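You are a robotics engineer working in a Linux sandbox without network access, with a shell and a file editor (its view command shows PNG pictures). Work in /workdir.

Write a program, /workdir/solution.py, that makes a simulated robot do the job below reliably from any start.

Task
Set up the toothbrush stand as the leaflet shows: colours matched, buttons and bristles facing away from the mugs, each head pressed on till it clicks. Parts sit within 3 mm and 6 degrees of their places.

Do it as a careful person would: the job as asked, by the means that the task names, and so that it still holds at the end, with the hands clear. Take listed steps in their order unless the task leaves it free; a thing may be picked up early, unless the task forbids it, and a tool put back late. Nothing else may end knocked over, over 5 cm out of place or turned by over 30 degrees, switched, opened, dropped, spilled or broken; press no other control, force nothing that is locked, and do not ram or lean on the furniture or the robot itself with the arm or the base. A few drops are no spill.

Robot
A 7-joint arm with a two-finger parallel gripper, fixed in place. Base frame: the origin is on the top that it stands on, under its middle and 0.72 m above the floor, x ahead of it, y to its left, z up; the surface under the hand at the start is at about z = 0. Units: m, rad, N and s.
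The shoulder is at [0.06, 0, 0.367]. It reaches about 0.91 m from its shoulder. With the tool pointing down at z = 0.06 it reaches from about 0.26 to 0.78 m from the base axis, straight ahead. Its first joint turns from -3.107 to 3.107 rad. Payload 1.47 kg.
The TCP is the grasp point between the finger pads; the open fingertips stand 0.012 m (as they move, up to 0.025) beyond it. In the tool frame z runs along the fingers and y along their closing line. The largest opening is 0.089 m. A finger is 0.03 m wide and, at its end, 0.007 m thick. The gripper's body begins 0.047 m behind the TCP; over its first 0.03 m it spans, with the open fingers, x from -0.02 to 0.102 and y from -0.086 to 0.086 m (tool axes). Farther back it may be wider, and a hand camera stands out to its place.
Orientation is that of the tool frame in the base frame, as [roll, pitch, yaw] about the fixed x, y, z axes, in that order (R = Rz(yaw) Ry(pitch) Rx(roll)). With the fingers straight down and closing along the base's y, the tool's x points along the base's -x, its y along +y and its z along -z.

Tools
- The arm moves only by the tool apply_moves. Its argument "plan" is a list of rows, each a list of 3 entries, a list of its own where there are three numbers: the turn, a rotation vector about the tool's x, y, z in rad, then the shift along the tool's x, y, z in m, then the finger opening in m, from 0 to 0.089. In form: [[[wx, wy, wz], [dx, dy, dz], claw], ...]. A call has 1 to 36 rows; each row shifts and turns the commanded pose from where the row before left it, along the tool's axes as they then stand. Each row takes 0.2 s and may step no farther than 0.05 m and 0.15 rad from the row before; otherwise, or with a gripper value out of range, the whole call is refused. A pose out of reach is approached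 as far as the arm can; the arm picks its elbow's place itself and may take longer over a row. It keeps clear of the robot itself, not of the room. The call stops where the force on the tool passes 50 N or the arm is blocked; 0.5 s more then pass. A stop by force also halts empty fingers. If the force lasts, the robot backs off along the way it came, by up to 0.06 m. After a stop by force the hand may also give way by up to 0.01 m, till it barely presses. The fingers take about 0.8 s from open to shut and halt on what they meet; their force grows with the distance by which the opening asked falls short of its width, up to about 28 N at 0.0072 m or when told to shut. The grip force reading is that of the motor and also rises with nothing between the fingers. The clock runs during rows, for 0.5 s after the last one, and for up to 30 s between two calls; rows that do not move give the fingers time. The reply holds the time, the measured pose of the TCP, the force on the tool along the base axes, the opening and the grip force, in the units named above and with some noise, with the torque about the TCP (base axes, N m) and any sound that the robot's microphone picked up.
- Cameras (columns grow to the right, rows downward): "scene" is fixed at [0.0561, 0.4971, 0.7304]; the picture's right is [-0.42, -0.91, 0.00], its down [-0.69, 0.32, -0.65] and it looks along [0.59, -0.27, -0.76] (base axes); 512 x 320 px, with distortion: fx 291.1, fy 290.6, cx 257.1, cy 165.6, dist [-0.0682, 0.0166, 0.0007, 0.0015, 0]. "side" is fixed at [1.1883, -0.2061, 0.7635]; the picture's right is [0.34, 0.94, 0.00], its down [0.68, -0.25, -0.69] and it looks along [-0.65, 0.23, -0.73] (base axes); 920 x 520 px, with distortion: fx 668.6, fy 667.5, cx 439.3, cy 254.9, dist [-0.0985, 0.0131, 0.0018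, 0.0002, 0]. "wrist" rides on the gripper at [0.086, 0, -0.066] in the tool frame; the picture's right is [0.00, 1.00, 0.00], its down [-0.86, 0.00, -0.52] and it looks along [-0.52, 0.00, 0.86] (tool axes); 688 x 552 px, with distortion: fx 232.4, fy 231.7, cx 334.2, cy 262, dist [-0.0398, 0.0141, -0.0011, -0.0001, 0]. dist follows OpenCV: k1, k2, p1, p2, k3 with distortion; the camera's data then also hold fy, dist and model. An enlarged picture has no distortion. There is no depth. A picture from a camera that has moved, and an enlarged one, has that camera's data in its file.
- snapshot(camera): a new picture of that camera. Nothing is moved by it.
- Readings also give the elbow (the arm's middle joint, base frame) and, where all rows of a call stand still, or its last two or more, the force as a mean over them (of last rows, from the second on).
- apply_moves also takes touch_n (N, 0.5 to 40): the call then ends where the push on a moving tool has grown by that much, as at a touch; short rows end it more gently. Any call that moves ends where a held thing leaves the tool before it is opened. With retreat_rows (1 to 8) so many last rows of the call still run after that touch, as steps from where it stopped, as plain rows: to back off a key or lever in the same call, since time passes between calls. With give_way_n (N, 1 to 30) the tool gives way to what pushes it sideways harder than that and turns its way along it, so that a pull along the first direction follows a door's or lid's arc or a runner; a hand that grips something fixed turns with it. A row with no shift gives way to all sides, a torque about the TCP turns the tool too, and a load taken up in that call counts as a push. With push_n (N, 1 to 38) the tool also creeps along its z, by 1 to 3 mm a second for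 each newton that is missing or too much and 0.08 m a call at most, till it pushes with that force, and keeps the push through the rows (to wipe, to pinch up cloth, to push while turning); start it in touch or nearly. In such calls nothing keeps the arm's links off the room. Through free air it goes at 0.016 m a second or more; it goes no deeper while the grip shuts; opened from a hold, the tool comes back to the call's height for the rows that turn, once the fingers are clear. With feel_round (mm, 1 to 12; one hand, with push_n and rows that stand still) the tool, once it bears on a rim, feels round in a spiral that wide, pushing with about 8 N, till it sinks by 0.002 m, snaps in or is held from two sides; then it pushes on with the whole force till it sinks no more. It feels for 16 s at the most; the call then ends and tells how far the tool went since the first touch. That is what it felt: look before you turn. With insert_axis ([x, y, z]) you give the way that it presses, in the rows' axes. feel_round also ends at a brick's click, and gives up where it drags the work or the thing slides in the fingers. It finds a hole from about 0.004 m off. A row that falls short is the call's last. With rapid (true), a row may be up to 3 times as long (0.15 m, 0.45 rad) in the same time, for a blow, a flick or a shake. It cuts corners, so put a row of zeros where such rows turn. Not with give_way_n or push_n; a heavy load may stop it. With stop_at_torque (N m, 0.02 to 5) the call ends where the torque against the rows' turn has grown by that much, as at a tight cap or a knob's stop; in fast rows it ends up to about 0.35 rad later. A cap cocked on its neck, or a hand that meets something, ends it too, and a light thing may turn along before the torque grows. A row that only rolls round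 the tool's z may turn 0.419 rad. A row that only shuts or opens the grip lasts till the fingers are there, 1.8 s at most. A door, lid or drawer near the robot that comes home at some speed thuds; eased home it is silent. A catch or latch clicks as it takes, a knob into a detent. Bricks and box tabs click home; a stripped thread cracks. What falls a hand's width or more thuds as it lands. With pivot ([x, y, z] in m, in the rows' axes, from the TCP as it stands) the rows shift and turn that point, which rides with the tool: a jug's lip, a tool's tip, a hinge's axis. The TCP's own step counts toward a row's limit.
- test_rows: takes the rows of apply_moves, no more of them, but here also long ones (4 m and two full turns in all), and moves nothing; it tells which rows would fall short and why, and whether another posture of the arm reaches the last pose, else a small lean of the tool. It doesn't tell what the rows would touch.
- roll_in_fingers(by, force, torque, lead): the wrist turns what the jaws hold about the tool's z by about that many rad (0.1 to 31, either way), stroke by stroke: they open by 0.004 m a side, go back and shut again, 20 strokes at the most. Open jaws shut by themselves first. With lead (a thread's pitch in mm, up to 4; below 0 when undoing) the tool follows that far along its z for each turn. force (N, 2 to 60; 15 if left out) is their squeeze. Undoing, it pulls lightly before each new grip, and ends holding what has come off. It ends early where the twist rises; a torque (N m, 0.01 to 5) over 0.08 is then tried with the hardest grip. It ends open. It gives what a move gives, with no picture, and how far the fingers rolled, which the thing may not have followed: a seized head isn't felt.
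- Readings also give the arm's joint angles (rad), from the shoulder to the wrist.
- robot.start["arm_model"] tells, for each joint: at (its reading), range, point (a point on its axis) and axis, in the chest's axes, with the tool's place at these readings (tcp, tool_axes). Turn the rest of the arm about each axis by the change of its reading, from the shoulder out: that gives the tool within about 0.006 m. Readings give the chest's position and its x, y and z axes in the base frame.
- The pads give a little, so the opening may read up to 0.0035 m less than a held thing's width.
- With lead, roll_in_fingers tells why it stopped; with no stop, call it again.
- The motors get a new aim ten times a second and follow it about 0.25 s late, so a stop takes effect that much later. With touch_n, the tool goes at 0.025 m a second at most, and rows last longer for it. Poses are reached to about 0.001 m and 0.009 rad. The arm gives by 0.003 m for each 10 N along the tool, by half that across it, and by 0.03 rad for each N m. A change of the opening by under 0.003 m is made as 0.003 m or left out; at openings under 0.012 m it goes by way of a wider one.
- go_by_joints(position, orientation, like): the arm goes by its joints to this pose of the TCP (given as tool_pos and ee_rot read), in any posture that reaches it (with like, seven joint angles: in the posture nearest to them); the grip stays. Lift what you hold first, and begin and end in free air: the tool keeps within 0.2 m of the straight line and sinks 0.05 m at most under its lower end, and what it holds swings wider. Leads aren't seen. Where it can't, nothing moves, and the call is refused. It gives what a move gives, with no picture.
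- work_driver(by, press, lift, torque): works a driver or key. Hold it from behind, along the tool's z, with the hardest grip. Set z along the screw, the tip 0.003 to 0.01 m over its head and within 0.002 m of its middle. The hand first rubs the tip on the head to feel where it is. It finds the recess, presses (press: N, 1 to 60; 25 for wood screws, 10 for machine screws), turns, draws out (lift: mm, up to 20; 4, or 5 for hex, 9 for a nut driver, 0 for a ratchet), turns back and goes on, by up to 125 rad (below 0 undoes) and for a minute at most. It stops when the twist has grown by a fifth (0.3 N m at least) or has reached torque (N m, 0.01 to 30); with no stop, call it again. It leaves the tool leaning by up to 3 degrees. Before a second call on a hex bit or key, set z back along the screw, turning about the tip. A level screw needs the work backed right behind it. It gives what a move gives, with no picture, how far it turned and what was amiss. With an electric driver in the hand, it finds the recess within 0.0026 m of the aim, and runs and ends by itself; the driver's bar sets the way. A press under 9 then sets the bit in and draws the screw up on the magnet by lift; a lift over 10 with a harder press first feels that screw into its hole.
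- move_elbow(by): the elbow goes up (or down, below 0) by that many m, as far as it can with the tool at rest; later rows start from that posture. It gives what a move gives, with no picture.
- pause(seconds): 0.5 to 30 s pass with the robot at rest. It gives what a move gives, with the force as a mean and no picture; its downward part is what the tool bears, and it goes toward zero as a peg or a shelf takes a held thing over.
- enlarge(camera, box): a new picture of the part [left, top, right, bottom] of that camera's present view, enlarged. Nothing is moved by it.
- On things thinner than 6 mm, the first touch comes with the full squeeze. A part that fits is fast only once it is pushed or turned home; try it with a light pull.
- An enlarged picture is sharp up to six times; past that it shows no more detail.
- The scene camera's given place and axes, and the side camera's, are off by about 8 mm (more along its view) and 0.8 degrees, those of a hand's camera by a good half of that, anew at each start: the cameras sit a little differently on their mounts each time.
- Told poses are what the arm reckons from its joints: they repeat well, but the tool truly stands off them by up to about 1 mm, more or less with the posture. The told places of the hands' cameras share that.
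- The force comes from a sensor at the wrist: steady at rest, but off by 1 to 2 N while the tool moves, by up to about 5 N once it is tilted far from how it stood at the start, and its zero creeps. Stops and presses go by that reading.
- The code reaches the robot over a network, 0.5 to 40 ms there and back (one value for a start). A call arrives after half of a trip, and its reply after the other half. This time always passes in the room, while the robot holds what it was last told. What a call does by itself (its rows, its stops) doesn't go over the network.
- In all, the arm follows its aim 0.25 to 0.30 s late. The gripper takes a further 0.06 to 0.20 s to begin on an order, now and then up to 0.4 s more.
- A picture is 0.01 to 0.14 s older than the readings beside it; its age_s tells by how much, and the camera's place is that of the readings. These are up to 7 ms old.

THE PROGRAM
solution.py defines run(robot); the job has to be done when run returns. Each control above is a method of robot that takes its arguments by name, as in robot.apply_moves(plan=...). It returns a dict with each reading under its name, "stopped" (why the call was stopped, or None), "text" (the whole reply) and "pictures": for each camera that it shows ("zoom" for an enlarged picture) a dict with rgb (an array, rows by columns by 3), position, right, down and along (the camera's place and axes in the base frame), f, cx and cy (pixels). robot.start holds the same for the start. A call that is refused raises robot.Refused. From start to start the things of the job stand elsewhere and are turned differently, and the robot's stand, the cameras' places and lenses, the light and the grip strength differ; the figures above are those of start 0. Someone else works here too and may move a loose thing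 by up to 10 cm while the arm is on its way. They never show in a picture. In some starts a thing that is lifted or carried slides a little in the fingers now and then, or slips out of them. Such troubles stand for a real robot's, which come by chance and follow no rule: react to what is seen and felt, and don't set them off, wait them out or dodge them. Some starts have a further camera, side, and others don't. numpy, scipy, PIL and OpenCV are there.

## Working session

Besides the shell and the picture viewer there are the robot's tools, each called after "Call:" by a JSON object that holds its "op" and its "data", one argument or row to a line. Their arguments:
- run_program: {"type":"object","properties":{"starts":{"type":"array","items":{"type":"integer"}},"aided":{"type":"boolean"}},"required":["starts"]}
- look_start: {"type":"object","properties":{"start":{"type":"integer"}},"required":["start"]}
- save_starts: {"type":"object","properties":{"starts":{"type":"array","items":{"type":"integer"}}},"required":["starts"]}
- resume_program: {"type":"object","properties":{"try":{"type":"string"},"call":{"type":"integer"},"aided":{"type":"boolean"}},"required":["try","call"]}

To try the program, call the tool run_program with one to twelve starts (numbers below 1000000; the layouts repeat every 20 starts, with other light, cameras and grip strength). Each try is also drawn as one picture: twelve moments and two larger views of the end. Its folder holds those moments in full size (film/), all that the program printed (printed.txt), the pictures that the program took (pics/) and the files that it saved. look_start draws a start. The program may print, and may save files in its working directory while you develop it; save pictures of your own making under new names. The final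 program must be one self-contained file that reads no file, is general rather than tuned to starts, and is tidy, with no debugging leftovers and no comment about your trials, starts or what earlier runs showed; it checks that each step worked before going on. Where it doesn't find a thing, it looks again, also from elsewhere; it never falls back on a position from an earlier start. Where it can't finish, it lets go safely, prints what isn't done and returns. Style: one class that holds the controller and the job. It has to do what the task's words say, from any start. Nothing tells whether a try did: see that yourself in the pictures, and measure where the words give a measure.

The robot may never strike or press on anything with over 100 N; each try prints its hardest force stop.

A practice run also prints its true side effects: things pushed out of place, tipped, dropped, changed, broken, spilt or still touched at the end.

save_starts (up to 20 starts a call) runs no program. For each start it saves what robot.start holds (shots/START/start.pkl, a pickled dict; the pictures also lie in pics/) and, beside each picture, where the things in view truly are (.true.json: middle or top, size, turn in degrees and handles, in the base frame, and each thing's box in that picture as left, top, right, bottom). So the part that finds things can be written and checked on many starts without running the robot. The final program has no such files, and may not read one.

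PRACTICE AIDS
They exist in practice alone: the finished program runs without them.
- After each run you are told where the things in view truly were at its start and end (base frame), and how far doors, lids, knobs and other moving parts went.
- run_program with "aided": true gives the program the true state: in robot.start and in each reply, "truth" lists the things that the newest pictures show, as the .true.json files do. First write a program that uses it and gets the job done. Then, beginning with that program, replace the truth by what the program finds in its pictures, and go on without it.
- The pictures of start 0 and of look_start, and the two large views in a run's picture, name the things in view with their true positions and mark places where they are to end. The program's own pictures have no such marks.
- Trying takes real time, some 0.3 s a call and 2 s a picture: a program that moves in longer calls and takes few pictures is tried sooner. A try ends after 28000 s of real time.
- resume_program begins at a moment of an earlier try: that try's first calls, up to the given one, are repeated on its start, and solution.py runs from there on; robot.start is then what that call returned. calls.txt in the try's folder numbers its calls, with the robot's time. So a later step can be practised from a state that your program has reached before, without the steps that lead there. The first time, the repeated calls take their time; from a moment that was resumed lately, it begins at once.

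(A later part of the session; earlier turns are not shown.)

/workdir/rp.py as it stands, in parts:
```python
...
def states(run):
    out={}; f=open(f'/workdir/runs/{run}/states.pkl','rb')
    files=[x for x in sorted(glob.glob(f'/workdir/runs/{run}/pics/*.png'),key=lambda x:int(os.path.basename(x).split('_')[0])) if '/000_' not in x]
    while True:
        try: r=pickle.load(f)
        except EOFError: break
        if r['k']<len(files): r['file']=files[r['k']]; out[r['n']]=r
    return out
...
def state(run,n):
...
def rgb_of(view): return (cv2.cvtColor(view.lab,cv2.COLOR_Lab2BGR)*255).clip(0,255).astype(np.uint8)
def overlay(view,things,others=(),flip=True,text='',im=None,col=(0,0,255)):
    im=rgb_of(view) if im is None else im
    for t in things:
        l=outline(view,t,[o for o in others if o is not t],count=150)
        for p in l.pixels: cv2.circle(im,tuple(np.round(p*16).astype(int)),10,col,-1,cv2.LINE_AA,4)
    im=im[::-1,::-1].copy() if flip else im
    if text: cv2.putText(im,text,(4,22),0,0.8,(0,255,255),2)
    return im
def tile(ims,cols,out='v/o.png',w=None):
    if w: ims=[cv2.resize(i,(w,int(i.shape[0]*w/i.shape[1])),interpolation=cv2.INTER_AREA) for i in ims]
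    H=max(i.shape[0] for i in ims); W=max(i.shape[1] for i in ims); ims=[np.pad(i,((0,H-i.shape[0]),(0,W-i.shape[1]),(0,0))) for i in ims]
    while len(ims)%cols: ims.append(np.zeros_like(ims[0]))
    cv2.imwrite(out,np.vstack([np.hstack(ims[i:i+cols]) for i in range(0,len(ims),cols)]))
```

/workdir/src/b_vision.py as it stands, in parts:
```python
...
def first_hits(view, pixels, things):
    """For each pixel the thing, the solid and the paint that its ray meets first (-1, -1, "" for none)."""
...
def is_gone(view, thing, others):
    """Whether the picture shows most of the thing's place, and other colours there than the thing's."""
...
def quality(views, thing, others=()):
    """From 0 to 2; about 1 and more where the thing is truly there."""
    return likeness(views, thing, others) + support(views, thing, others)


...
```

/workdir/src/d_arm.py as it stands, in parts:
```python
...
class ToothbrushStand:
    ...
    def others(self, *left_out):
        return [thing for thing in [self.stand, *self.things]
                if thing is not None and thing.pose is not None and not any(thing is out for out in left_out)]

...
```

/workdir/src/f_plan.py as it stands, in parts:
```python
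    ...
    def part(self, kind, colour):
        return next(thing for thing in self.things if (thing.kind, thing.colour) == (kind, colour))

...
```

Call:
{"op": "run_program", "data": {
  "starts": [201,203,204,205,206,207,208,209,210,212,216,218]
}}

```text
start 201: the program ran to its end; ended at 892 s after 570 calls; force stops 0; side effects: none; picture: runs/014_start201/film.png
truly, at the start (base frame, m): blue tooth mug middle [0.632, -0.347, 0.044], turned 136.0 degrees; blue toothbrush handle middle [0.279, 0.039, 0.084], turned 140.0 degrees; blue marker ring middle [0.649, 0.064, 0.013], turned -145.0 degrees; pink tooth mug middle [0.581, -0.009, 0.044], turned 51.0 degrees; pink toothbrush handle middle [0.223, 0.096, 0.084], turned 152.0 degrees; pink marker ring middle [0.489, 0.096, 0.013], turned 50.0 degrees; green tooth mug middle [0.733, -0.254, 0.044], turned 9.0 degrees; green toothbrush handle middle [0.339, 0.099, 0.084], turned 149.0 degrees; green marker ring middle [0.579, 0.1, 0.013], turned -64.0 degrees; yellow tooth mug middle [0.654, -0.201, 0.044], turned 133.0 degrees; yellow toothbrush handle middle [0.283, 0.156, 0.084], turned 118.0 degrees; yellow marker ring middle [0.677, -0.112, 0.013], turned -71.0 degrees; stand-up toothpaste middle [0.415, 0.32, 0.068], turned 33.0 degrees; brush head middle [0.8, -0.175, 0.046], turned 156.0 degrees; brush head middle [0.758, -0.133, 0.046], turned 121.0 degrees; brush head middle [0.715, -0.09, 0.046], turned 149.0 degrees
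truly, at the end (base frame, m): blue tooth mug middle [0.551, -0.178, 0.062], turned 151.0 degrees; blue toothbrush handle middle [0.597, -0.132, 0.102], turned 135.0 degrees; blue marker ring middle [0.596, -0.132, 0.153], turned 170.0 degrees; pink tooth mug middle [0.501, -0.129, 0.062], turned 37.0 degrees; pink toothbrush handle middle [0.547, -0.082, 0.102], turned 135.0 degrees; pink marker ring middle [0.547, -0.082, 0.153], turned 66.0 degrees; green tooth mug middle [0.452, -0.08, 0.062], turned 130.0 degrees; green toothbrush handle middle [0.497, -0.033, 0.102], turned 134.0 degrees; green marker ring middle [0.498, -0.034, 0.153], turned -107.0 degrees; yellow tooth mug middle [0.401, -0.029, 0.062], turned 164.0 degrees; yellow toothbrush handle middle [0.447, 0.017, 0.102], turned 135.0 degrees; yellow marker ring middle [0.447, 0.017, 0.153], turned -70.0 degrees; stand-up toothpaste middle [0.366, 0.017, 0.086], turned 135.0 degrees; brush head middle [0.598, -0.131, 0.196], turned 135.0 degrees; brush head middle [0.448, 0.018, 0.196], turned 134.0 degrees; brush head middle [0.499, -0.032, 0.196], turned 133.0 degrees
The stand is set up.

start 203: the program ran to its end; ended at 820 s after 509 calls; force stops 0; side effects: none; picture: runs/014_start203/film.png
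truly, at the start (base frame, m): blue tooth mug middle [0.195, -0.703, 0.044], turned -55.0 degrees; blue toothbrush handle middle [0.225, -0.17, 0.084], turned 95.0 degrees; blue marker ring middle [0.42, -0.267, 0.013], turned -158.0 degrees; pink tooth mug middle [0.225, -0.605, 0.044], turned 90.0 degrees; pink toothbrush handle middle [0.225, -0.09, 0.084], turned 107.0 degrees; pink marker ring middle [0.383, -0.447, 0.013], turned 45.0 degrees; green tooth mug middle [0.339, -0.717, 0.044], turned 180.0 degrees; green toothbrush handle middle [0.31, -0.17, 0.084], turned 104.0 degrees; green marker ring middle [0.487, -0.405, 0.013], turned 162.0 degrees; yellow tooth mug middle [0.312, -0.627, 0.044], turned 61.0 degrees; yellow toothbrush handle middle [0.31, -0.09, 0.084], turned 73.0 degrees; yellow marker ring middle [0.499, -0.283, 0.013], turned -100.0 degrees; stand-up toothpaste middle [0.495, -0.212, 0.068], turned -4.0 degrees; brush head middle [0.442, -0.689, 0.046], turned 111.0 degrees; brush head middle [0.442, -0.631, 0.046], turned 76.0 degrees; brush head middle [0.442, -0.57, 0.046], turned 104.0 degrees
truly, at the end (base frame, m): blue tooth mug middle [0.262, -0.515, 0.062], turned -40.0 degrees; blue toothbrush handle middle [0.329, -0.515, 0.101], turned 90.0 degrees; blue marker ring middle [0.329, -0.515, 0.153], turned -108.0 degrees; pink tooth mug middle [0.263, -0.445, 0.062], turned 105.0 degrees; pink toothbrush handle middle [0.328, -0.446, 0.101], turned 90.0 degrees; pink marker ring middle [0.328, -0.446, 0.153], turned 47.0 degrees; green tooth mug middle [0.264, -0.375, 0.062], turned 134.0 degrees; green toothbrush handle middle [0.327, -0.375, 0.101], turned 90.0 degrees; green marker ring middle [0.327, -0.374, 0.153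], turned 120.0 degrees; yellow tooth mug middle [0.263, -0.305, 0.062], turned 31.0 degrees; yellow toothbrush handle middle [0.328, -0.305, 0.101], turned 90.0 degrees; yellow marker ring middle [0.327, -0.304, 0.153], turned -175.0 degrees; stand-up toothpaste middle [0.27, -0.247, 0.086], turned 90.0 degrees; brush head middle [0.33, -0.515, 0.196], turned 91.0 degrees; brush head middle [0.33, -0.305, 0.196], turned 89.0 degrees; brush head middle [0.329, -0.375, 0.196], turned 91.0 degrees
The stand is set up.

start 204: the program ran to its end; ended at 995 s after 588 calls; force stops 0; side effects: none; picture: runs/014_start204/film.png
truly, at the start (base frame, m): blue tooth mug middle [0.651, -0.261, 0.044], turned 136.0 degrees; blue toothbrush handle middle [0.279, 0.11, 0.084], turned 140.0 degrees; blue marker ring middle [0.567, 0.21, 0.013], turned -114.0 degrees; pink tooth mug middle [0.587, -0.198, 0.044], turned 136.0 degrees; pink toothbrush handle middle [0.223, 0.166, 0.084], turned 152.0 degrees; pink marker ring middle [0.696, -0.076, 0.013], turned 11.0 degrees; green tooth mug middle [0.709, -0.212, 0.044], turned -132.0 degrees; green toothbrush handle middle [0.339, 0.17, 0.084], turned 149.0 degrees; green marker ring middle [0.469, 0.174, 0.013], turned -144.0 degrees; yellow tooth mug middle [0.654, -0.131, 0.044], turned 133.0 degrees; yellow toothbrush handle middle [0.283, 0.226, 0.084], turned 118.0 degrees; yellow marker ring middle [0.754, -0.003, 0.013], turned -93.0 degrees; stand-up toothpaste middle [0.43, 0.359, 0.068], turned -73.0 degrees; brush head middle [0.8, -0.104, 0.046], turned 156.0 degrees; brush head middle [0.758, -0.062, 0.046], turned 121.0 degrees; brush head middle [0.715, -0.019, 0.046], turned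 149.0 degrees
truly, at the end (base frame, m): blue tooth mug middle [0.55, -0.107, 0.062], turned -164.0 degrees; blue toothbrush handle middle [0.595, -0.062, 0.101], turned 135.0 degrees; blue marker ring middle [0.596, -0.062, 0.153], turned -171.0 degrees; pink tooth mug middle [0.501, -0.058, 0.062], turned 151.0 degrees; pink toothbrush handle middle [0.546, -0.013, 0.101], turned 135.0 degrees; pink marker ring middle [0.696, -0.076, 0.013], turned 11.0 degrees; green tooth mug middle [0.452, -0.009, 0.062], turned -117.0 degrees; green toothbrush handle middle [0.497, 0.037, 0.101], turned 134.0 degrees; green marker ring middle [0.497, 0.037, 0.153], turned -159.0 degrees; yellow tooth mug middle [0.401, 0.042, 0.062], turned 164.0 degrees; yellow toothbrush handle middle [0.447, 0.088, 0.101], turned 134.0 degrees; yellow marker ring middle [0.447, 0.087, 0.153], turned -99.0 degrees; stand-up toothpaste middle [0.43, 0.359, 0.068], turned -73.0 degrees; brush head middle [0.8, -0.104, 0.046], turned 156.0 degrees; brush head middle [0.498, 0.039, 0.196], turned 134.0 degrees; brush head middle [0.597, -0.06, 0.196], turned 134.0 degrees
the blue mug is not where it was
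the pink ring is not where it was
the pink ring is not where it was
the pink ring is not where it was
the pink ring is not where it was
the pink ring is not where it was
the pink ring is not where it was
the pink ring is not where it was
the pink ring is not where it was
Not done: pink ring, tube, head

start 205: the program ran to its end; ended at 816 s after 508 calls; force stops 0; side effects: none; picture: runs/014_start205/film.png
truly, at the start (base frame, m): blue tooth mug middle [0.615, -0.226, 0.044], turned 136.0 degrees; blue toothbrush handle middle [0.244, 0.145, 0.084], turned 140.0 degrees; blue marker ring middle [0.505, 0.236, 0.013], turned 73.0 degrees; pink tooth mug middle [0.552, -0.162, 0.044], turned 136.0 degrees; pink toothbrush handle middle [0.187, 0.202, 0.084], turned 152.0 degrees; pink marker ring middle [0.58, 0.03, 0.013], turned -159.0 degrees; green tooth mug middle [0.682, -0.159, 0.044], turned 129.0 degrees; green toothbrush handle middle [0.304, 0.205, 0.084], turned 149.0 degrees; green marker ring middle [0.464, 0.16, 0.013], turned -106.0 degrees; yellow tooth mug middle [0.617, -0.111, 0.044], turned 151.0 degrees; yellow toothbrush handle middle [0.247, 0.262, 0.084], turned 118.0 degrees; yellow marker ring middle [0.677, 0.072, 0.013], turned -17.0 degrees; stand-up toothpaste middle [0.355, 0.407, 0.068], turned -111.0 degrees; brush head middle [0.764, -0.069, 0.046], turned 156.0 degrees; brush head middle [0.723, -0.027, 0.046], turned 121.0 degrees; brush head middle [0.68, 0.016, 0.046], turned 149.0 degrees
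truly, at the end (base frame, m): blue tooth mug middle [0.515, -0.071, 0.062], turned -163.0 degrees; blue toothbrush handle middle [0.561, -0.027, 0.102], turned 135.0 degrees; blue marker ring middle [0.56, -0.026, 0.153], turned 45.0 degrees; pink tooth mug middle [0.465, -0.023, 0.062], turned 151.0 degrees; pink toothbrush handle middle [0.512, 0.023, 0.102], turned 135.0 degrees; pink marker ring middle [0.512, 0.022, 0.153], turned -178.0 degrees; green tooth mug middle [0.416, 0.027, 0.062], turned 144.0 degrees; green toothbrush handle middle [0.462, 0.072, 0.102], turned 135.0 degrees; green marker ring middle [0.461, 0.072, 0.153], turned -105.0 degrees; yellow tooth mug middle [0.366, 0.077, 0.062], turned 89.0 degrees; yellow toothbrush handle middle [0.412, 0.122, 0.102], turned 135.0 degrees; yellow marker ring middle [0.411, 0.122, 0.153], turned -25.0 degrees; stand-up toothpaste middle [0.33, 0.122, 0.086], turned -45.0 degrees; brush head middle [0.562, -0.025, 0.196], turned 136.0 degrees; brush head middle [0.463, 0.074, 0.196], turned 134.0 degrees; brush head middle [0.513, 0.024, 0.196], turned 136.0 degrees
The stand is set up.

start 206: the program ran to its end; ended at 874 s after 542 calls; force stops 0; side effects: none; picture: runs/014_start206/film.png
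truly, at the start (base frame, m): blue tooth mug middle [0.615, -0.297, 0.044], turned 136.0 degrees; blue toothbrush handle middle [0.244, 0.074, 0.084], turned 140.0 degrees; blue marker ring middle [0.598, 0.027, 0.013], turned 48.0 degrees; pink tooth mug middle [0.552, -0.233, 0.044], turned 136.0 degrees; pink toothbrush handle middle [0.187, 0.131, 0.084], turned 152.0 degrees; pink marker ring middle [0.679, -0.135, 0.013], turned 6.0 degrees; green tooth mug middle [0.702, 0.032, 0.044], turned 161.0 degrees; green toothbrush handle middle [0.304, 0.134, 0.084], turned 149.0 degrees; green marker ring middle [0.536, 0.064, 0.013], turned -41.0 degrees; yellow tooth mug middle [0.616, -0.193, 0.044], turned 45.0 degrees; yellow toothbrush handle middle [0.247, 0.191, 0.084], turned 118.0 degrees; yellow marker ring middle [0.522, 0.169, 0.013], turned -76.0 degrees; stand-up toothpaste middle [0.376, 0.304, 0.068], turned -25.0 degrees; brush head middle [0.765, -0.139, 0.046], turned 156.0 degrees; brush head middle [0.723, -0.098, 0.046], turned 121.0 degrees; brush head middle [0.68, -0.055, 0.046], turned 149.0 degrees
truly, at the end (base frame, m): blue tooth mug middle [0.515, -0.143, 0.062], turned 151.0 degrees; blue toothbrush handle middle [0.561, -0.097, 0.101], turned 135.0 degrees; blue marker ring middle [0.561, -0.097, 0.153], turned -11.0 degrees; pink tooth mug middle [0.465, -0.093, 0.062], turned 166.0 degrees; pink toothbrush handle middle [0.512, -0.048, 0.101], turned 135.0 degrees; pink marker ring middle [0.512, -0.048, 0.153], turned 67.0 degrees; green tooth mug middle [0.416, -0.043, 0.062], turned -169.0 degrees; green toothbrush handle middle [0.462, 0.003, 0.101], turned 135.0 degrees; green marker ring middle [0.462, 0.002, 0.153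], turned -57.0 degrees; yellow tooth mug middle [0.366, 0.007, 0.062], turned 15.0 degrees; yellow toothbrush handle middle [0.413, 0.052, 0.101], turned 135.0 degrees; yellow marker ring middle [0.412, 0.052, 0.153], turned -136.0 degrees; stand-up toothpaste middle [0.33, 0.052, 0.086], turned -46.0 degrees; brush head middle [0.563, -0.096, 0.196], turned 134.0 degrees; brush head middle [0.414, 0.054, 0.196], turned 136.0 degrees; brush head middle [0.513, -0.047, 0.196], turned 135.0 degrees
the fingers did not close on the pink ring as they should
the pink ring is not where it was
The stand is set up.

start 207: the program ran to its end; ended at 792 s after 492 calls; force stops 0; side effects: none; picture: runs/014_start207/film.png
truly, at the start (base frame, m): blue tooth mug middle [0.623, -0.346, 0.044], turned -34.0 degrees; blue toothbrush handle middle [0.279, 0.039, 0.084], turned 140.0 degrees; blue marker ring middle [0.669, 0.027, 0.013], turned -14.0 degrees; pink tooth mug middle [0.587, -0.268, 0.044], turned 136.0 degrees; pink toothbrush handle middle [0.223, 0.096, 0.084], turned 152.0 degrees; pink marker ring middle [0.548, 0.135, 0.013], turned -160.0 degrees; green tooth mug middle [0.754, -0.24, 0.044], turned -94.0 degrees; green toothbrush handle middle [0.339, 0.099, 0.084], turned 149.0 degrees; green marker ring middle [0.506, 0.033, 0.013], turned 107.0 degrees; yellow tooth mug middle [0.654, -0.201, 0.044], turned 133.0 degrees; yellow toothbrush handle middle [0.283, 0.156, 0.084], turned 118.0 degrees; yellow marker ring middle [0.493, 0.147, 0.013], turned -29.0 degrees; stand-up toothpaste middle [0.358, 0.183, 0.068], turned 132.0 degrees; brush head middle [0.8, -0.175, 0.046], turned 156.0 degrees; brush head middle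 [0.758, -0.133, 0.046], turned 121.0 degrees; brush head middle [0.715, -0.09, 0.046], turned 149.0 degrees
truly, at the end (base frame, m): blue tooth mug middle [0.55, -0.177, 0.062], turned -19.0 degrees; blue toothbrush handle middle [0.596, -0.132, 0.101], turned 135.0 degrees; blue marker ring middle [0.596, -0.132, 0.153], turned -72.0 degrees; pink tooth mug middle [0.501, -0.128, 0.062], turned 165.0 degrees; pink toothbrush handle middle [0.547, -0.082, 0.101], turned 135.0 degrees; pink marker ring middle [0.548, -0.082, 0.153], turned -85.0 degrees; green tooth mug middle [0.451, -0.079, 0.062], turned -4.0 degrees; green toothbrush handle middle [0.497, -0.033, 0.101], turned 134.0 degrees; green marker ring middle [0.496, -0.033, 0.153], turned 115.0 degrees; yellow tooth mug middle [0.402, -0.03, 0.062], turned 118.0 degrees; yellow toothbrush handle middle [0.448, 0.016, 0.101], turned 136.0 degrees; yellow marker ring middle [0.447, 0.016, 0.153], turned -43.0 degrees; stand-up toothpaste middle [0.365, 0.016, 0.086], turned 135.0 degrees; brush head middle [0.597, -0.131, 0.196], turned 136.0 degrees; brush head middle [0.449, 0.017, 0.196], turned 134.0 degrees; brush head middle [0.498, -0.031, 0.196], turned 136.0 degrees
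The stand is set up.

start 208: the program ran to its end; ended at 824 s after 513 calls; force stops 0; side effects: none; picture: runs/014_start208/film.png
truly, at the start (base frame, m): blue tooth mug middle [0.627, -0.31, 0.044], turned 133.0 degrees; blue toothbrush handle middle [0.244, 0.074, 0.084], turned 140.0 degrees; blue marker ring middle [0.744, -0.063, 0.013], turned -37.0 degrees; pink tooth mug middle [0.552, -0.233, 0.044], turned 136.0 degrees; pink toothbrush handle middle [0.187, 0.131, 0.084], turned 152.0 degrees; pink marker ring middle [0.722, -0.177, 0.013], turned 41.0 degrees; green tooth mug middle [0.682, -0.23, 0.044], turned 129.0 degrees; green toothbrush handle middle [0.304, 0.134, 0.084], turned 149.0 degrees; green marker ring middle [0.46, 0.097, 0.013], turned 116.0 degrees; yellow tooth mug middle [0.619, -0.166, 0.044], turned 133.0 degrees; yellow toothbrush handle middle [0.247, 0.191, 0.084], turned 118.0 degrees; yellow marker ring middle [0.564, 0.14, 0.013], turned -59.0 degrees; stand-up toothpaste middle [0.404, 0.315, 0.068], turned -161.0 degrees; brush head middle [0.765, -0.139, 0.046], turned 156.0 degrees; brush head middle [0.723, -0.098, 0.046], turned 121.0 degrees; brush head middle [0.68, -0.055, 0.046], turned 149.0 degrees
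truly, at the end (base frame, m): blue tooth mug middle [0.515, -0.143, 0.062], turned 148.0 degrees; blue toothbrush handle middle [0.561, -0.097, 0.102], turned 134.0 degrees; blue marker ring middle [0.561, -0.097, 0.153], turned -39.0 degrees; pink tooth mug middle [0.465, -0.094, 0.062], turned 165.0 degrees; pink toothbrush handle middle [0.512, -0.048, 0.102], turned 134.0 degrees; pink marker ring middle [0.511, -0.048, 0.153], turned 54.0 degrees; green tooth mug middle [0.415, -0.043, 0.062], turned 159.0 degrees; green toothbrush handle middle [0.462, 0.003, 0.102], turned 134.0 degrees; green marker ring middle [0.461, 0.003, 0.153], turned 102.0 degrees; yellow tooth mug middle [0.367, 0.005, 0.062], turned 73.0 degrees; yellow toothbrush handle middle [0.413, 0.051, 0.102], turned 133.0 degrees; yellow marker ring middle [0.413, 0.051, 0.153], turned -107.0 degrees; stand-up toothpaste middle [0.33, 0.052, 0.086], turned -45.0 degrees; brush head middle [0.563, -0.096, 0.196], turned 133.0 degrees; brush head middle [0.414, 0.053, 0.196], turned 134.0 degrees; brush head middle [0.463, 0.004, 0.196], turned 137.0 degrees
The stand is set up.

start 209: the program ran to its end; ended at 858 s after 525 calls; force stops 2, the hardest at 50 N; side effects: none; picture: runs/014_start209/film.png
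truly, at the start (base frame, m): blue tooth mug middle [0.65, -0.347, 0.044], turned -174.0 degrees; blue toothbrush handle middle [0.279, 0.039, 0.084], turned 140.0 degrees; blue marker ring middle [0.613, 0.076, 0.013], turned -159.0 degrees; pink tooth mug middle [0.587, -0.268, 0.044], turned 136.0 degrees; pink toothbrush handle middle [0.223, 0.096, 0.084], turned 152.0 degrees; pink marker ring middle [0.685, -0.008, 0.013], turned 21.0 degrees; green tooth mug middle [0.761, -0.233, 0.044], turned 39.0 degrees; green toothbrush handle middle [0.339, 0.099, 0.084], turned 149.0 degrees; green marker ring middle [0.508, 0.043, 0.013], turned 72.0 degrees; yellow tooth mug middle [0.654, -0.201, 0.044], turned 133.0 degrees; yellow toothbrush handle middle [0.283, 0.156, 0.084], turned 118.0 degrees; yellow marker ring middle [0.648, -0.114, 0.013], turned -46.0 degrees; stand-up toothpaste middle [0.42, 0.2, 0.068], turned -101.0 degrees; brush head middle [0.8, -0.175, 0.046], turned 156.0 degrees; brush head middle [0.758, -0.133, 0.046], turned 121.0 degrees; brush head middle [0.715, -0.09, 0.046], turned 149.0 degrees
truly, at the end (base frame, m): blue tooth mug middle [0.55, -0.177, 0.062], turned -160.0 degrees; blue toothbrush handle middle [0.596, -0.131, 0.101], turned 136.0 degrees; blue marker ring middle [0.596, -0.132, 0.153], turned 157.0 degrees; pink tooth mug middle [0.5, -0.128, 0.062], turned -151.0 degrees; pink toothbrush handle middle [0.547, -0.083, 0.101], turned 135.0 degrees; pink marker ring middle [0.547, -0.082, 0.153], turned -10.0 degrees; green tooth mug middle [0.451, -0.08, 0.062], turned 113.0 degrees; green toothbrush handle middle [0.497, -0.033, 0.101], turned 136.0 degrees; green marker ring middle [0.497, -0.033, 0.153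], turned 73.0 degrees; yellow tooth mug middle [0.402, -0.029, 0.062], turned 118.0 degrees; yellow toothbrush handle middle [0.447, 0.017, 0.101], turned 135.0 degrees; yellow marker ring middle [0.448, 0.017, 0.153], turned -29.0 degrees; stand-up toothpaste middle [0.366, 0.017, 0.086], turned -45.0 degrees; brush head middle [0.597, -0.13, 0.196], turned 135.0 degrees; brush head middle [0.449, 0.018, 0.196], turned 134.0 degrees; brush head middle [0.498, -0.032, 0.196], turned 139.0 degrees
the pink mug is not where it was
The stand is set up.

start 210: the program ran to its end; ended at 820 s after 519 calls; force stops 1, the hardest at 50 N; side effects: none; picture: runs/014_start210/film.png
truly, at the start (base frame, m): blue tooth mug middle [0.378, -0.609, 0.044], turned -89.0 degrees; blue toothbrush handle middle [0.225, -0.07, 0.084], turned 95.0 degrees; blue marker ring middle [0.393, -0.234, 0.013], turned -98.0 degrees; pink tooth mug middle [0.21, -0.524, 0.044], turned 144.0 degrees; pink toothbrush handle middle [0.225, 0.01, 0.084], turned 107.0 degrees; pink marker ring middle [0.384, -0.405, 0.013], turned 135.0 degrees; green tooth mug middle [0.519, -0.494, 0.044], turned 62.0 degrees; green toothbrush handle middle [0.31, -0.07, 0.084], turned 104.0 degrees; green marker ring middle [0.411, -0.134, 0.013], turned 138.0 degrees; yellow tooth mug middle [0.308, -0.526, 0.044], turned 85.0 degrees; yellow toothbrush handle middle [0.31, 0.01, 0.084], turned 73.0 degrees; yellow marker ring middle [0.494, -0.374, 0.013], turned 40.0 degrees; stand-up toothpaste middle [0.495, -0.052, 0.068], turned 117.0 degrees; brush head middle [0.442, -0.589, 0.046], turned 111.0 degrees; brush head middle [0.442, -0.531, 0.046], turned 76.0 degrees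; brush head middle [0.442, -0.47, 0.046], turned 104.0 degrees
truly, at the end (base frame, m): blue tooth mug middle [0.264, -0.415, 0.062], turned -90.0 degrees; blue toothbrush handle middle [0.327, -0.416, 0.101], turned 90.0 degrees; blue marker ring middle [0.327, -0.416, 0.153], turned -97.0 degrees; pink tooth mug middle [0.264, -0.346, 0.062], turned 158.0 degrees; pink toothbrush handle middle [0.329, -0.346, 0.101], turned 90.0 degrees; pink marker ring middle [0.329, -0.346, 0.153], turned 132.0 degrees; green tooth mug middle [0.263, -0.275, 0.062], turned -29.0 degrees; green toothbrush handle middle [0.328, -0.274, 0.101], turned 89.0 degrees; green marker ring middle [0.328, -0.274, 0.153], turned 138.0 degrees; yellow tooth mug middle [0.263, -0.205, 0.062], turned 101.0 degrees; yellow toothbrush handle middle [0.328, -0.205, 0.101], turned 90.0 degrees; yellow marker ring middle [0.329, -0.205, 0.153], turned -21.0 degrees; stand-up toothpaste middle [0.27, -0.147, 0.086], turned 90.0 degrees; brush head middle [0.329, -0.416, 0.196], turned 91.0 degrees; brush head middle [0.33, -0.274, 0.196], turned 87.0 degrees; brush head middle [0.331, -0.346, 0.196], turned 90.0 degrees
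The stand is set up.

start 212: the program ran to its end; ended at 798 s after 513 calls; force stops 1, the hardest at 50 N; side effects: none; picture: runs/014_start212/film.png
truly, at the start (base frame, m): blue tooth mug middle [0.661, -0.313, 0.044], turned 117.0 degrees; blue toothbrush handle middle [0.315, 0.074, 0.084], turned 140.0 degrees; blue marker ring middle [0.668, 0.017, 0.013], turned 146.0 degrees; pink tooth mug middle [0.622, -0.233, 0.044], turned 136.0 degrees; pink toothbrush handle middle [0.258, 0.131, 0.084], turned 152.0 degrees; pink marker ring middle [0.653, 0.103, 0.013], turned -116.0 degrees; green tooth mug middle [0.803, -0.22, 0.044], turned -50.0 degrees; green toothbrush handle middle [0.375, 0.135, 0.084], turned 149.0 degrees; green marker ring middle [0.738, 0.026, 0.013], turned -171.0 degrees; yellow tooth mug middle [0.739, -0.156, 0.044], turned 117.0 degrees; yellow toothbrush handle middle [0.318, 0.191, 0.084], turned 118.0 degrees; yellow marker ring middle [0.583, 0.188, 0.013], turned 40.0 degrees; stand-up toothpaste middle [0.507, 0.296, 0.068], turned 19.0 degrees; brush head middle [0.835, -0.139, 0.046], turned 156.0 degrees; brush head middle [0.794, -0.098, 0.046], turned 121.0 degrees; brush head middle [0.751, -0.055, 0.046], turned 149.0 degrees
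truly, at the end (base frame, m): blue tooth mug middle [0.585, -0.142, 0.062], turned 127.0 degrees; blue toothbrush handle middle [0.632, -0.096, 0.101], turned 134.0 degrees; blue marker ring middle [0.631, -0.096, 0.153], turned 107.0 degrees; pink tooth mug middle [0.536, -0.093, 0.062], turned -179.0 degrees; pink toothbrush handle middle [0.583, -0.047, 0.101], turned 136.0 degrees; pink marker ring middle [0.583, -0.046, 0.153], turned -170.0 degrees; green tooth mug middle [0.487, -0.043, 0.062], turned -110.0 degrees; green toothbrush handle middle [0.532, 0.002, 0.101], turned 135.0 degrees; green marker ring middle [0.532, 0.001, 0.153], turned 175.0 degrees; yellow tooth mug middle [0.438, 0.006, 0.062], turned 52.0 degrees; yellow toothbrush handle middle [0.483, 0.052, 0.101], turned 134.0 degrees; yellow marker ring middle [0.482, 0.051, 0.153], turned -8.0 degrees; stand-up toothpaste middle [0.4, 0.052, 0.086], turned 134.0 degrees; brush head middle [0.633, -0.094, 0.196], turned 136.0 degrees; brush head middle [0.484, 0.053, 0.196], turned 133.0 degrees; brush head middle [0.534, 0.003, 0.196], turned 137.0 degrees
The stand is set up.

start 216: the simulator could not run this start; take another

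start 218: the program ran to its end; ended at 842 s after 515 calls; force stops 2, the hardest at 50 N; side effects: none; picture: runs/014_start218/film.png
truly, at the start (base frame, m): blue tooth mug middle [0.717, 0.088, 0.044], turned 90.0 degrees; blue toothbrush handle middle [0.27, 0.125, 0.084], turned -175.0 degrees; blue marker ring middle [0.54, 0.335, 0.013], turned -106.0 degrees; pink tooth mug middle [0.546, 0.394, 0.044], turned 82.0 degrees; pink toothbrush handle middle [0.19, 0.125, 0.084], turned -163.0 degrees; pink marker ring middle [0.443, 0.287, 0.013], turned -88.0 degrees; green tooth mug middle [0.726, 0.41, 0.044], turned -54.0 degrees; green toothbrush handle middle [0.27, 0.21, 0.084], turned -166.0 degrees; green marker ring middle [0.492, 0.286, 0.013], turned 162.0 degrees; yellow tooth mug middle [0.738, 0.225, 0.044], turned -39.0 degrees; yellow toothbrush handle middle [0.19, 0.21, 0.084], turned 163.0 degrees; yellow marker ring middle [0.629, 0.295, 0.013], turned -51.0 degrees; stand-up toothpaste middle [0.278, 0.316, 0.068], turned 56.0 degrees; brush head middle [0.789, 0.342, 0.046], turned -159.0 degrees; brush head middle [0.73, 0.342, 0.046], turned 166.0 degrees; brush head middle [0.67, 0.342, 0.046], turned -166.0 degrees
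truly, at the end (base frame, m): blue tooth mug middle [0.615, 0.163, 0.062], turned 105.0 degrees; blue toothbrush handle middle [0.615, 0.229, 0.101], turned -180.0 degrees; blue marker ring middle [0.615, 0.229, 0.153], turned -105.0 degrees; pink tooth mug middle [0.545, 0.163, 0.062], turned -8.0 degrees; pink toothbrush handle middle [0.546, 0.227, 0.101], turned -179.0 degrees; pink marker ring middle [0.546, 0.227, 0.153], turned -89.0 degrees; green tooth mug middle [0.475, 0.164, 0.062], turned 35.0 degrees; green toothbrush handle middle [0.476, 0.228, 0.101], turned -180.0 degrees; green marker ring middle [0.476, 0.228, 0.153], turned 163.0 degrees; yellow tooth mug middle [0.405, 0.163, 0.062], turned 61.0 degrees; yellow toothbrush handle middle [0.405, 0.228, 0.101], turned -179.0 degrees; yellow marker ring middle [0.405, 0.227, 0.153], turned -51.0 degrees; stand-up toothpaste middle [0.348, 0.17, 0.086], turned 0.0 degrees; brush head middle [0.615, 0.231, 0.196], turned 180.0 degrees; brush head middle [0.405, 0.23, 0.196], turned 180.0 degrees; brush head middle [0.546, 0.229, 0.196], turned -177.0 degrees
The stand is set up.
```

```bash
cd /workdir; grep -n "SETBACK\|search\|sight pink ring\|PLAN pink ring\|cal \|sight blue mug\|tube" runs/014_start204/log.txt | cut -c1-170 | head -120
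```

```text
9:[30|c19] cal [ 1.12 -0.07 -1.87] [-0.48 -0.81 -0.15] (522.0,13.8,26.0) yaw 134.9 tilt 0.0 0.9992187499999999
13:[30|c19] search blue mug None 1.81 (650.4,-260.0,8.0) yaw 0.0 tilt 0.0
17:[30|c19] search pink mug None 1.72 (586.9,-196.7,8.0) yaw -0.0 tilt 0.0
21:[30|c19] search green mug None 1.83 (708.2,-210.6,8.0) yaw 0.0 tilt 0.0
25:[30|c19] search yellow mug None 1.97 (654.0,-129.5,8.0) yaw -0.0 tilt 0.0
29:[30|c19] search blue handle None 1.68 (279.8,111.3,8.0) yaw 139.6 tilt 0.0
33:[30|c19] search pink handle None 1.52 (223.5,167.7,8.0) yaw 150.8 tilt 0.0
37:[30|c19] search green handle None 1.8 (339.7,171.1,8.0) yaw 150.4 tilt 0.0
41:[30|c19] search yellow handle None 1.7 (283.7,227.6,8.0) yaw 120.2 tilt 0.0
43:[30|c19] search blue ring None 1.99 (567.2,210.7,8.0) yaw 0.0 tilt 0.0
46:[30|c19] search pink ring None 1.83 (695.8,-75.1,8.0) yaw 0.0 tilt 0.0
49:[30|c19] search green ring None 1.99 (469.5,175.5,8.0) yaw 0.0 tilt 0.0
51:[30|c19] search yellow ring None 1.89 (753.6,-1.4,8.0) yaw 0.0 tilt 0.0
52:[30|c19]   .    cand tube None 1.56 (431.1,359.8,8.0) yaw 106.8 tilt 0.0
53:[30|c19]   .    cand tube None 0.41 (406.5,390.9,8.0) yaw 151.8 tilt 0.0
54:[30|c19] search tube None 1.56 (431.1,359.8,8.0) yaw 106.8 tilt 0.0
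58:[30|c19] search head None 1.8 (671.7,22.4,8.0) yaw 119.4 tilt 0.0
62:[30|c19] search head None 1.8 (714.1,-19.9,8.0) yaw 148.2 tilt 0.0
66:[30|c19] search head None 1.68 (756.5,-62.5,8.0) yaw 122.1 tilt 0.0
70:[30|c19] search head None 1.41 (799.0,-105.0,8.0) yaw 156.8 tilt 0.0
99:[97|c45] sight blue mug 0.0 (650.4,-260.0,8.0) yaw 0.0 tilt 0.0 d[0.0, 0.0, 0.0] r[0.0, 0.0, 0.0]
100:[97|c45] SETBACK the blue mug is not where it was
119:[122|c62] still there tube 1.43 d[0.1, -0.0, 0.0] r[-0.0, -0.0, -0.0]
127:[122|c62] search blue mug None 2.06 (606.2,-221.3,8.0) yaw 0.0 tilt 0.0
131:[135|c66] sight blue mug 1.8 (605.5,-222.2,8.0) yaw 0.0 tilt 0.0 d[-0.7, -0.9, -0.0] r[0.0, -0.0, 0.0]
134:[140|c69] sight blue mug 1.61 (605.5,-222.4,8.0) yaw 0.0 tilt 0.0 d[0.0, -0.2, -0.0] r[0.0, 0.0, 0.0]
201:[223|c126] PLAN tube cup 0.1 lean -0.1 heading 180 (365.4,88.3,25.9) yaw 135.0 tilt 0.0
203:[228|c129] SETBACK the pink ring is not where it was
222:[259|c146] still there tube 1.45 d[0.1, -0.2, 0.1] r[-0.0, 0.1, -0.0]
229:[259|c146] search pink ring None 1.78 (695.9,-75.1,8.0) yaw 0.0 tilt 0.0
230:[259|c146] PLAN tube cup 0.1 lean -0.1 heading 180 (365.8,88.3,26.0) yaw 134.9 tilt 0.0
232:[265|c149] SETBACK the pink ring is not where it was
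251:[295|c166] still there tube 1.44 d[0.1, -0.1, 0.1] r[-0.0, 0.0, -0.0]
258:[295|c166] search pink ring None 1.8 (695.8,-75.1,8.0) yaw 0.0 tilt 0.0
259:[295|c166] PLAN tube cup 0.1 lean -0.1 heading 180 (365.8,88.3,26.0) yaw 134.9 tilt 0.0
261:[301|c169] SETBACK the pink ring is not where it was
280:[331|c186] still there tube 1.46 d[0.1, -0.2, -0.2] r[0.0, 0.0, -0.0]
287:[331|c186] search pink ring None 1.79 (695.8,-75.3,8.0) yaw -0.0 tilt 0.0
288:[331|c186] PLAN tube cup 0.1 lean -0.1 heading 180 (365.8,88.3,26.0) yaw 134.9 tilt 0.0
290:[337|c189] SETBACK the pink ring is not where it was
310:[369|c206] still there tube 1.44 d[-0.1, -0.2, -0.4] r[-0.0, 0.0, -0.0]
317:[369|c206] search pink ring None 1.79 (695.7,-75.4,8.0) yaw -0.0 tilt 0.0
318:[369|c206] PLAN tube cup 0.1 lean -0.1 heading 180 (365.8,88.3,26.0) yaw 134.9 tilt 0.0
320:[375|c209] SETBACK the pink ring is not where it was
339:[405|c226] still there tube 1.44 d[-0.0, -0.4, 0.1] r[-0.0, 0.1, -0.0]
346:[405|c226] search pink ring None 1.79 (695.6,-75.1,8.0) yaw 0.0 tilt 0.0
347:[405|c226] PLAN tube cup 0.1 lean -0.1 heading 180 (365.8,88.3,26.0) yaw 134.9 tilt 0.0
349:[411|c229] SETBACK the pink ring is not where it was
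368:[441|c246] still there tube 1.45 d[-0.1, -0.3, -0.2] r[-0.0, 0.0, -0.0]
375:[441|c246] search pink ring None 1.75 (695.5,-75.2,8.0) yaw 0.0 tilt 0.0
376:[441|c246] PLAN tube cup 0.1 lean -0.1 heading 180 (365.8,88.3,26.0) yaw 134.9 tilt 0.0
378:[447|c249] SETBACK the pink ring is not where it was
397:[477|c266] still there tube 1.43 d[-0.0, -0.3, -0.2] r[-0.0, -0.0, 0.0]
404:[477|c266] search pink ring None 1.76 (695.6,-75.1,8.0) yaw -0.0 tilt 0.0
405:[477|c266] PLAN tube cup 0.1 lean -0.1 heading 180 (365.8,88.3,26.0) yaw 134.9 tilt 0.0
407:[483|c269] SETBACK the pink ring is not where it was
426:[513|c286] still there tube 1.46 d[-0.1, -0.3, -0.2] r[-0.0, 0.0, -0.0]
433:[513|c286] search pink ring None 1.79 (695.4,-75.0,8.0) yaw 0.0 tilt 0.0
810:[995|c586] still there tube 1.46 d[0.1, -0.2, 0.0] r[0.0, -0.0, 0.0]
```

```bash
cd /workdir && cat > t23.py <<'E'
from rp import *
run='014_start204'
j,v=state(run,128); j2,v2=state(run,129)
t=j.part('ring','pink'); 
print(is_gone(v,t,j.others(t)), quality([v2],t,j.others(t)))
tile([overlay(v,[t],j.others(t),flip=False),overlay(v2,[t],j.others(t),flip=False)],2)
E
python3 t23.py
```

```text
True 0.0
```

View /workdir/v/o.png

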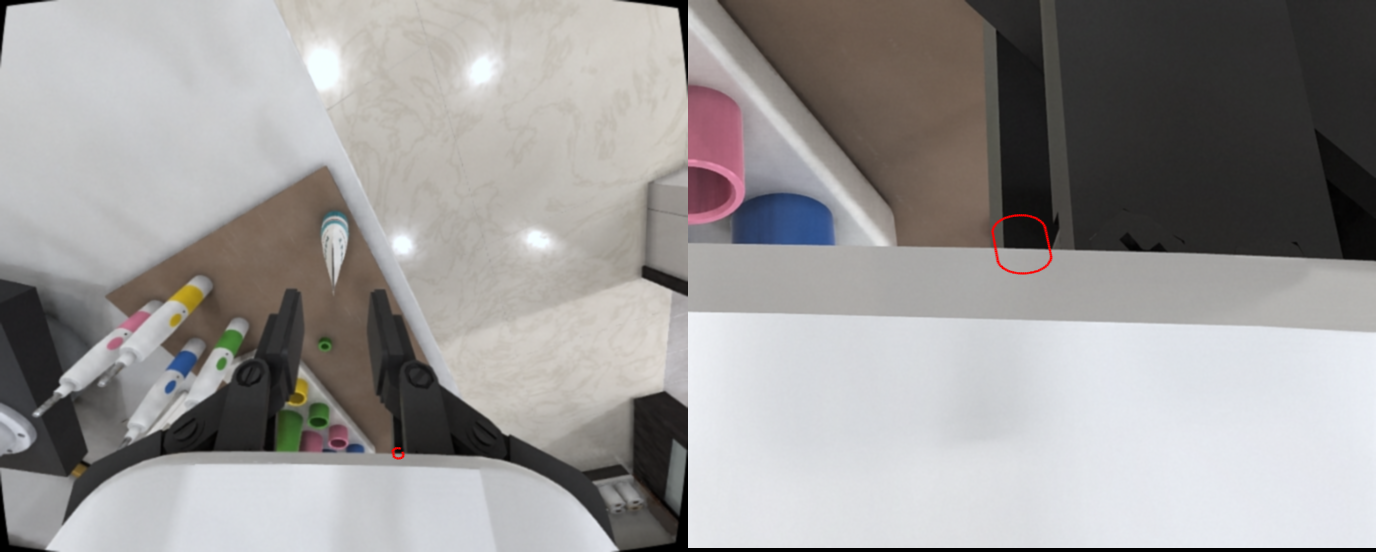

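```bash
cd /workdir && cat > t24.py <<'E'
from rp import *
ims=[]
for run,n in (('014_start204',128),('014_start204',44),('014_start201',[n for n,r in states('014_start201').items() if abs(r['opening']-0.030)<0.002 and 'zoom' not in r['file']][0]),('014_start203',[n for n,r in states('014_start203').items() if r['opening']>0.08 and r['things'] and 'zoom' not in r['file']][0])):
    j,v=state(run,n); im=rgb_of(v)
    px=np.mgrid[0:v.size[0]:1,260:v.size[1]:1].reshape(2,-1).T.astype(float)
    w,p,_=first_hits(v,px,v.hand); m=np.zeros(im.shape[:2],np.uint8); m[px[:,1].astype(int),px[:,0].astype(int)]=w>=0
    im=np.clip(im.astype(float)**0.6*9.2,0,255).astype(np.uint8)
    cv2.drawContours(im,cv2.findContours(m,cv2.RETR_LIST,cv2.CHAIN_APPROX_NONE)[0],-1,(0,0,255),1); ims.append(im[240:]); print(j.opening)
tile(ims,2)
E
python3 t24.py; grep -n "SETBACK" -B6 -A3 runs/014_start206/log.txt | cut -c1-175 | grep -v "still there" | head -40; grep "search pink ring" runs/014_start206/log.txt; grep "placed head\|PLAN head" runs/014_start209/log.txt | cut -c1-150
```

```text
0.0347
293-[366|c216] sight pink ring 1.84 (679.0,-136.2,8.0) yaw -0.0 tilt 0.0 d[0.1, -0.2, 0.0] r[-0.0, -0.0, -0.0]
294-[368|c217]   > 2  [0.6794, -0.1362, 0.0801] F [0.4, -0.1, 0.4] w 0.0371 0.1 q [-0.7, 1.0, 0.6, 1.4, -0.7, 0.9, -0.9] 
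295-[371|c218]   > 13 {'touch_n': 5} [0.6792, -0.1364, 0.0341] F [0.6, -0.1, 0.2] w 0.0371 0.1 q [-0.6, 1.1, 0.6, 1.4, -0.7, 0.8, -0.9] 
296-[371|c219] sight pink ring 0.0 (679.0,-136.2,8.0) yaw -0.0 tilt 0.0 d[0.0, 0.0, 0.0] r[0.0, 0.0, 0.0]
297-[372|c220]   > 3  [0.6791, -0.1365, 0.0341] F [0.7, 0.0, 0.1] w 0.0 21.5 q [-0.6, 1.1, 0.6, 1.4, -0.7, 0.8, -0.9] 
298-[374|c221]   > 3  [0.6791, -0.1365, 0.0341] F [0.7, 0.2, 0.2] w 0.036 0.1 q [-0.6, 1.1, 0.6, 1.4, -0.7, 0.8, -0.9] 
299:[374|c221] SETBACK the fingers did not close on the pink ring as they should
300-[377|c222]   > 12  [0.6799, -0.1366, 0.1345] F [0.6, -0.2, 0.1] w 0.036 0.0 q [-0.7, 0.9, 0.7, 1.4, -0.6, 1.0, -0.9] 
301-[377|c222] PLAN blue ring blue 0.1 lean -0.0 heading 300 (561.1,-98.1,147.0) yaw -60.0 tilt 0.1
302-[382|c223]   > 15  [0.5966, 0.0264, 0.1296] F [0.3, -0.3, 0.2] w 0.036 0.1 q [-0.8, 0.8, 0.9, 1.9, -0.8, 0.9, -1.5] 
303:[382|c225] SETBACK the pink ring is not where it was
304-[385|c226]   > 12  [0.598, 0.0269, 0.2301] F [0.3, 0.3, 0.3] w 0.036 0.1 q [-0.9, 0.6, 1.1, 1.9, -0.6, 1.1, -1.6] 
305-[394|c227]   > 39  [0.4646, -0.1151, 0.2599] F [0.1, 0.0, 0.2] w 0.0886 0.1 q [-0.9, -0.1, 0.7, 2.3, 0.1, 0.9, 1.1] 
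306-[395|c228]   > 39  [0.4597, -0.1177, 0.2596] F [0.4, -0.2, 0.3] w 0.0886 0.0 q [-1.0, -0.1, 0.7, 2.3, 0.1, 0.9, 1.2] 
[28|c19] search pink ring None 1.75 (678.9,-136.1,8.0) yaw -0.0 tilt 0.0
[413|c243] search pink ring None 1.62 (682.7,-85.5,8.0) yaw 0.0 tilt 0.0
[551|c318] PLAN head yellow 0.4 lean -0.1 heading 60 (447.7,16.7,157.8) yaw 134.9 tilt 0.0
[600|c346] placed head [1.24, 1.25, 1.21] (447.4,16.9,164.5) yaw 134.0 tilt 0.2 d[-0.1, 0.2, 6.7] r[0.0, 0.3, -0.9]
[619|c361] placed head [1.62, 1.57, 1.52] (447.4,17.0,157.0) yaw 133.7 tilt 0.5 d[-0.2, 0.3, -0.8] r[0.4, -0.3, -1.2]
[619|c361] PLAN head green 0.1 lean -0.0 heading 120 (496.7,-33.3,157.6) yaw 134.9 tilt 0.0
[661|c387] placed head [1.44, 1.41, 1.37] (496.4,-34.2,161.9) yaw 136.6 tilt 0.6 d[-0.3, -1.5, 4.0] r[-0.1, 0.6, 1.7]
[682|c403] placed head [1.58, 1.52, 1.5] (496.8,-33.1,157.0) yaw 138.9 tilt 0.3 d[0.1, -0.3, -0.9] r[0.1, -0.3, 4.0]
[682|c403] PLAN head blue 0.9 lean -0.3 heading 45 (596.6,-131.5,157.5) yaw 134.9 tilt 0.1
[724|c430] placed head [1.14, 1.14, 1.11] (595.1,-131.0,160.3) yaw 135.0 tilt 0.3 d[-1.0, 0.5, 2.5] r[0.3, 0.0, 0.1]
[744|c445] placed head [1.64, 1.61, 1.53] (596.3,-131.1,156.6) yaw 135.1 tilt 0.4 d[0.2, 0.4, -1.2] r[0.2, -0.2, 0.2]
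[744|c445] PLAN head pink 0.4 lean 0.1 heading 120 (546.9,-83.0,157.5) yaw 134.9 tilt 0.1
[787|c474] placed head [1.36, 1.31, 1.27] (546.9,-84.1,161.0) yaw 137.9 tilt 0.3 d[0.1, -1.2, 3.1] r[0.1, -0.3, 3.0]
[808|c488] placed head [1.42, 1.4, 1.35] (547.2,-83.7,161.1) yaw 135.2 tilt 0.4 d[0.3, -0.8, 3.2] r[0.0, -0.4, 0.3]
[833|c508] placed head [1.55, 1.53, 1.49] (546.6,-83.4,157.1) yaw 137.9 tilt 0.2 d[-0.3, -0.4, -0.9] r[-0.3, -0.0, 3.0]Traceback (most recent call last):
  File "/workdir/t24.py", line 4, in <module>
    j,v=state(run,n); im=rgb_of(v)
        ~~~~~^^^^^^^
  File "/workdir/rp.py", line 28, in state
    r=states(run)[n]; j=ToothbrushStand.__new__(ToothbrushStand)
      ~~~~~~~~~~~^^^
KeyError: 44
```

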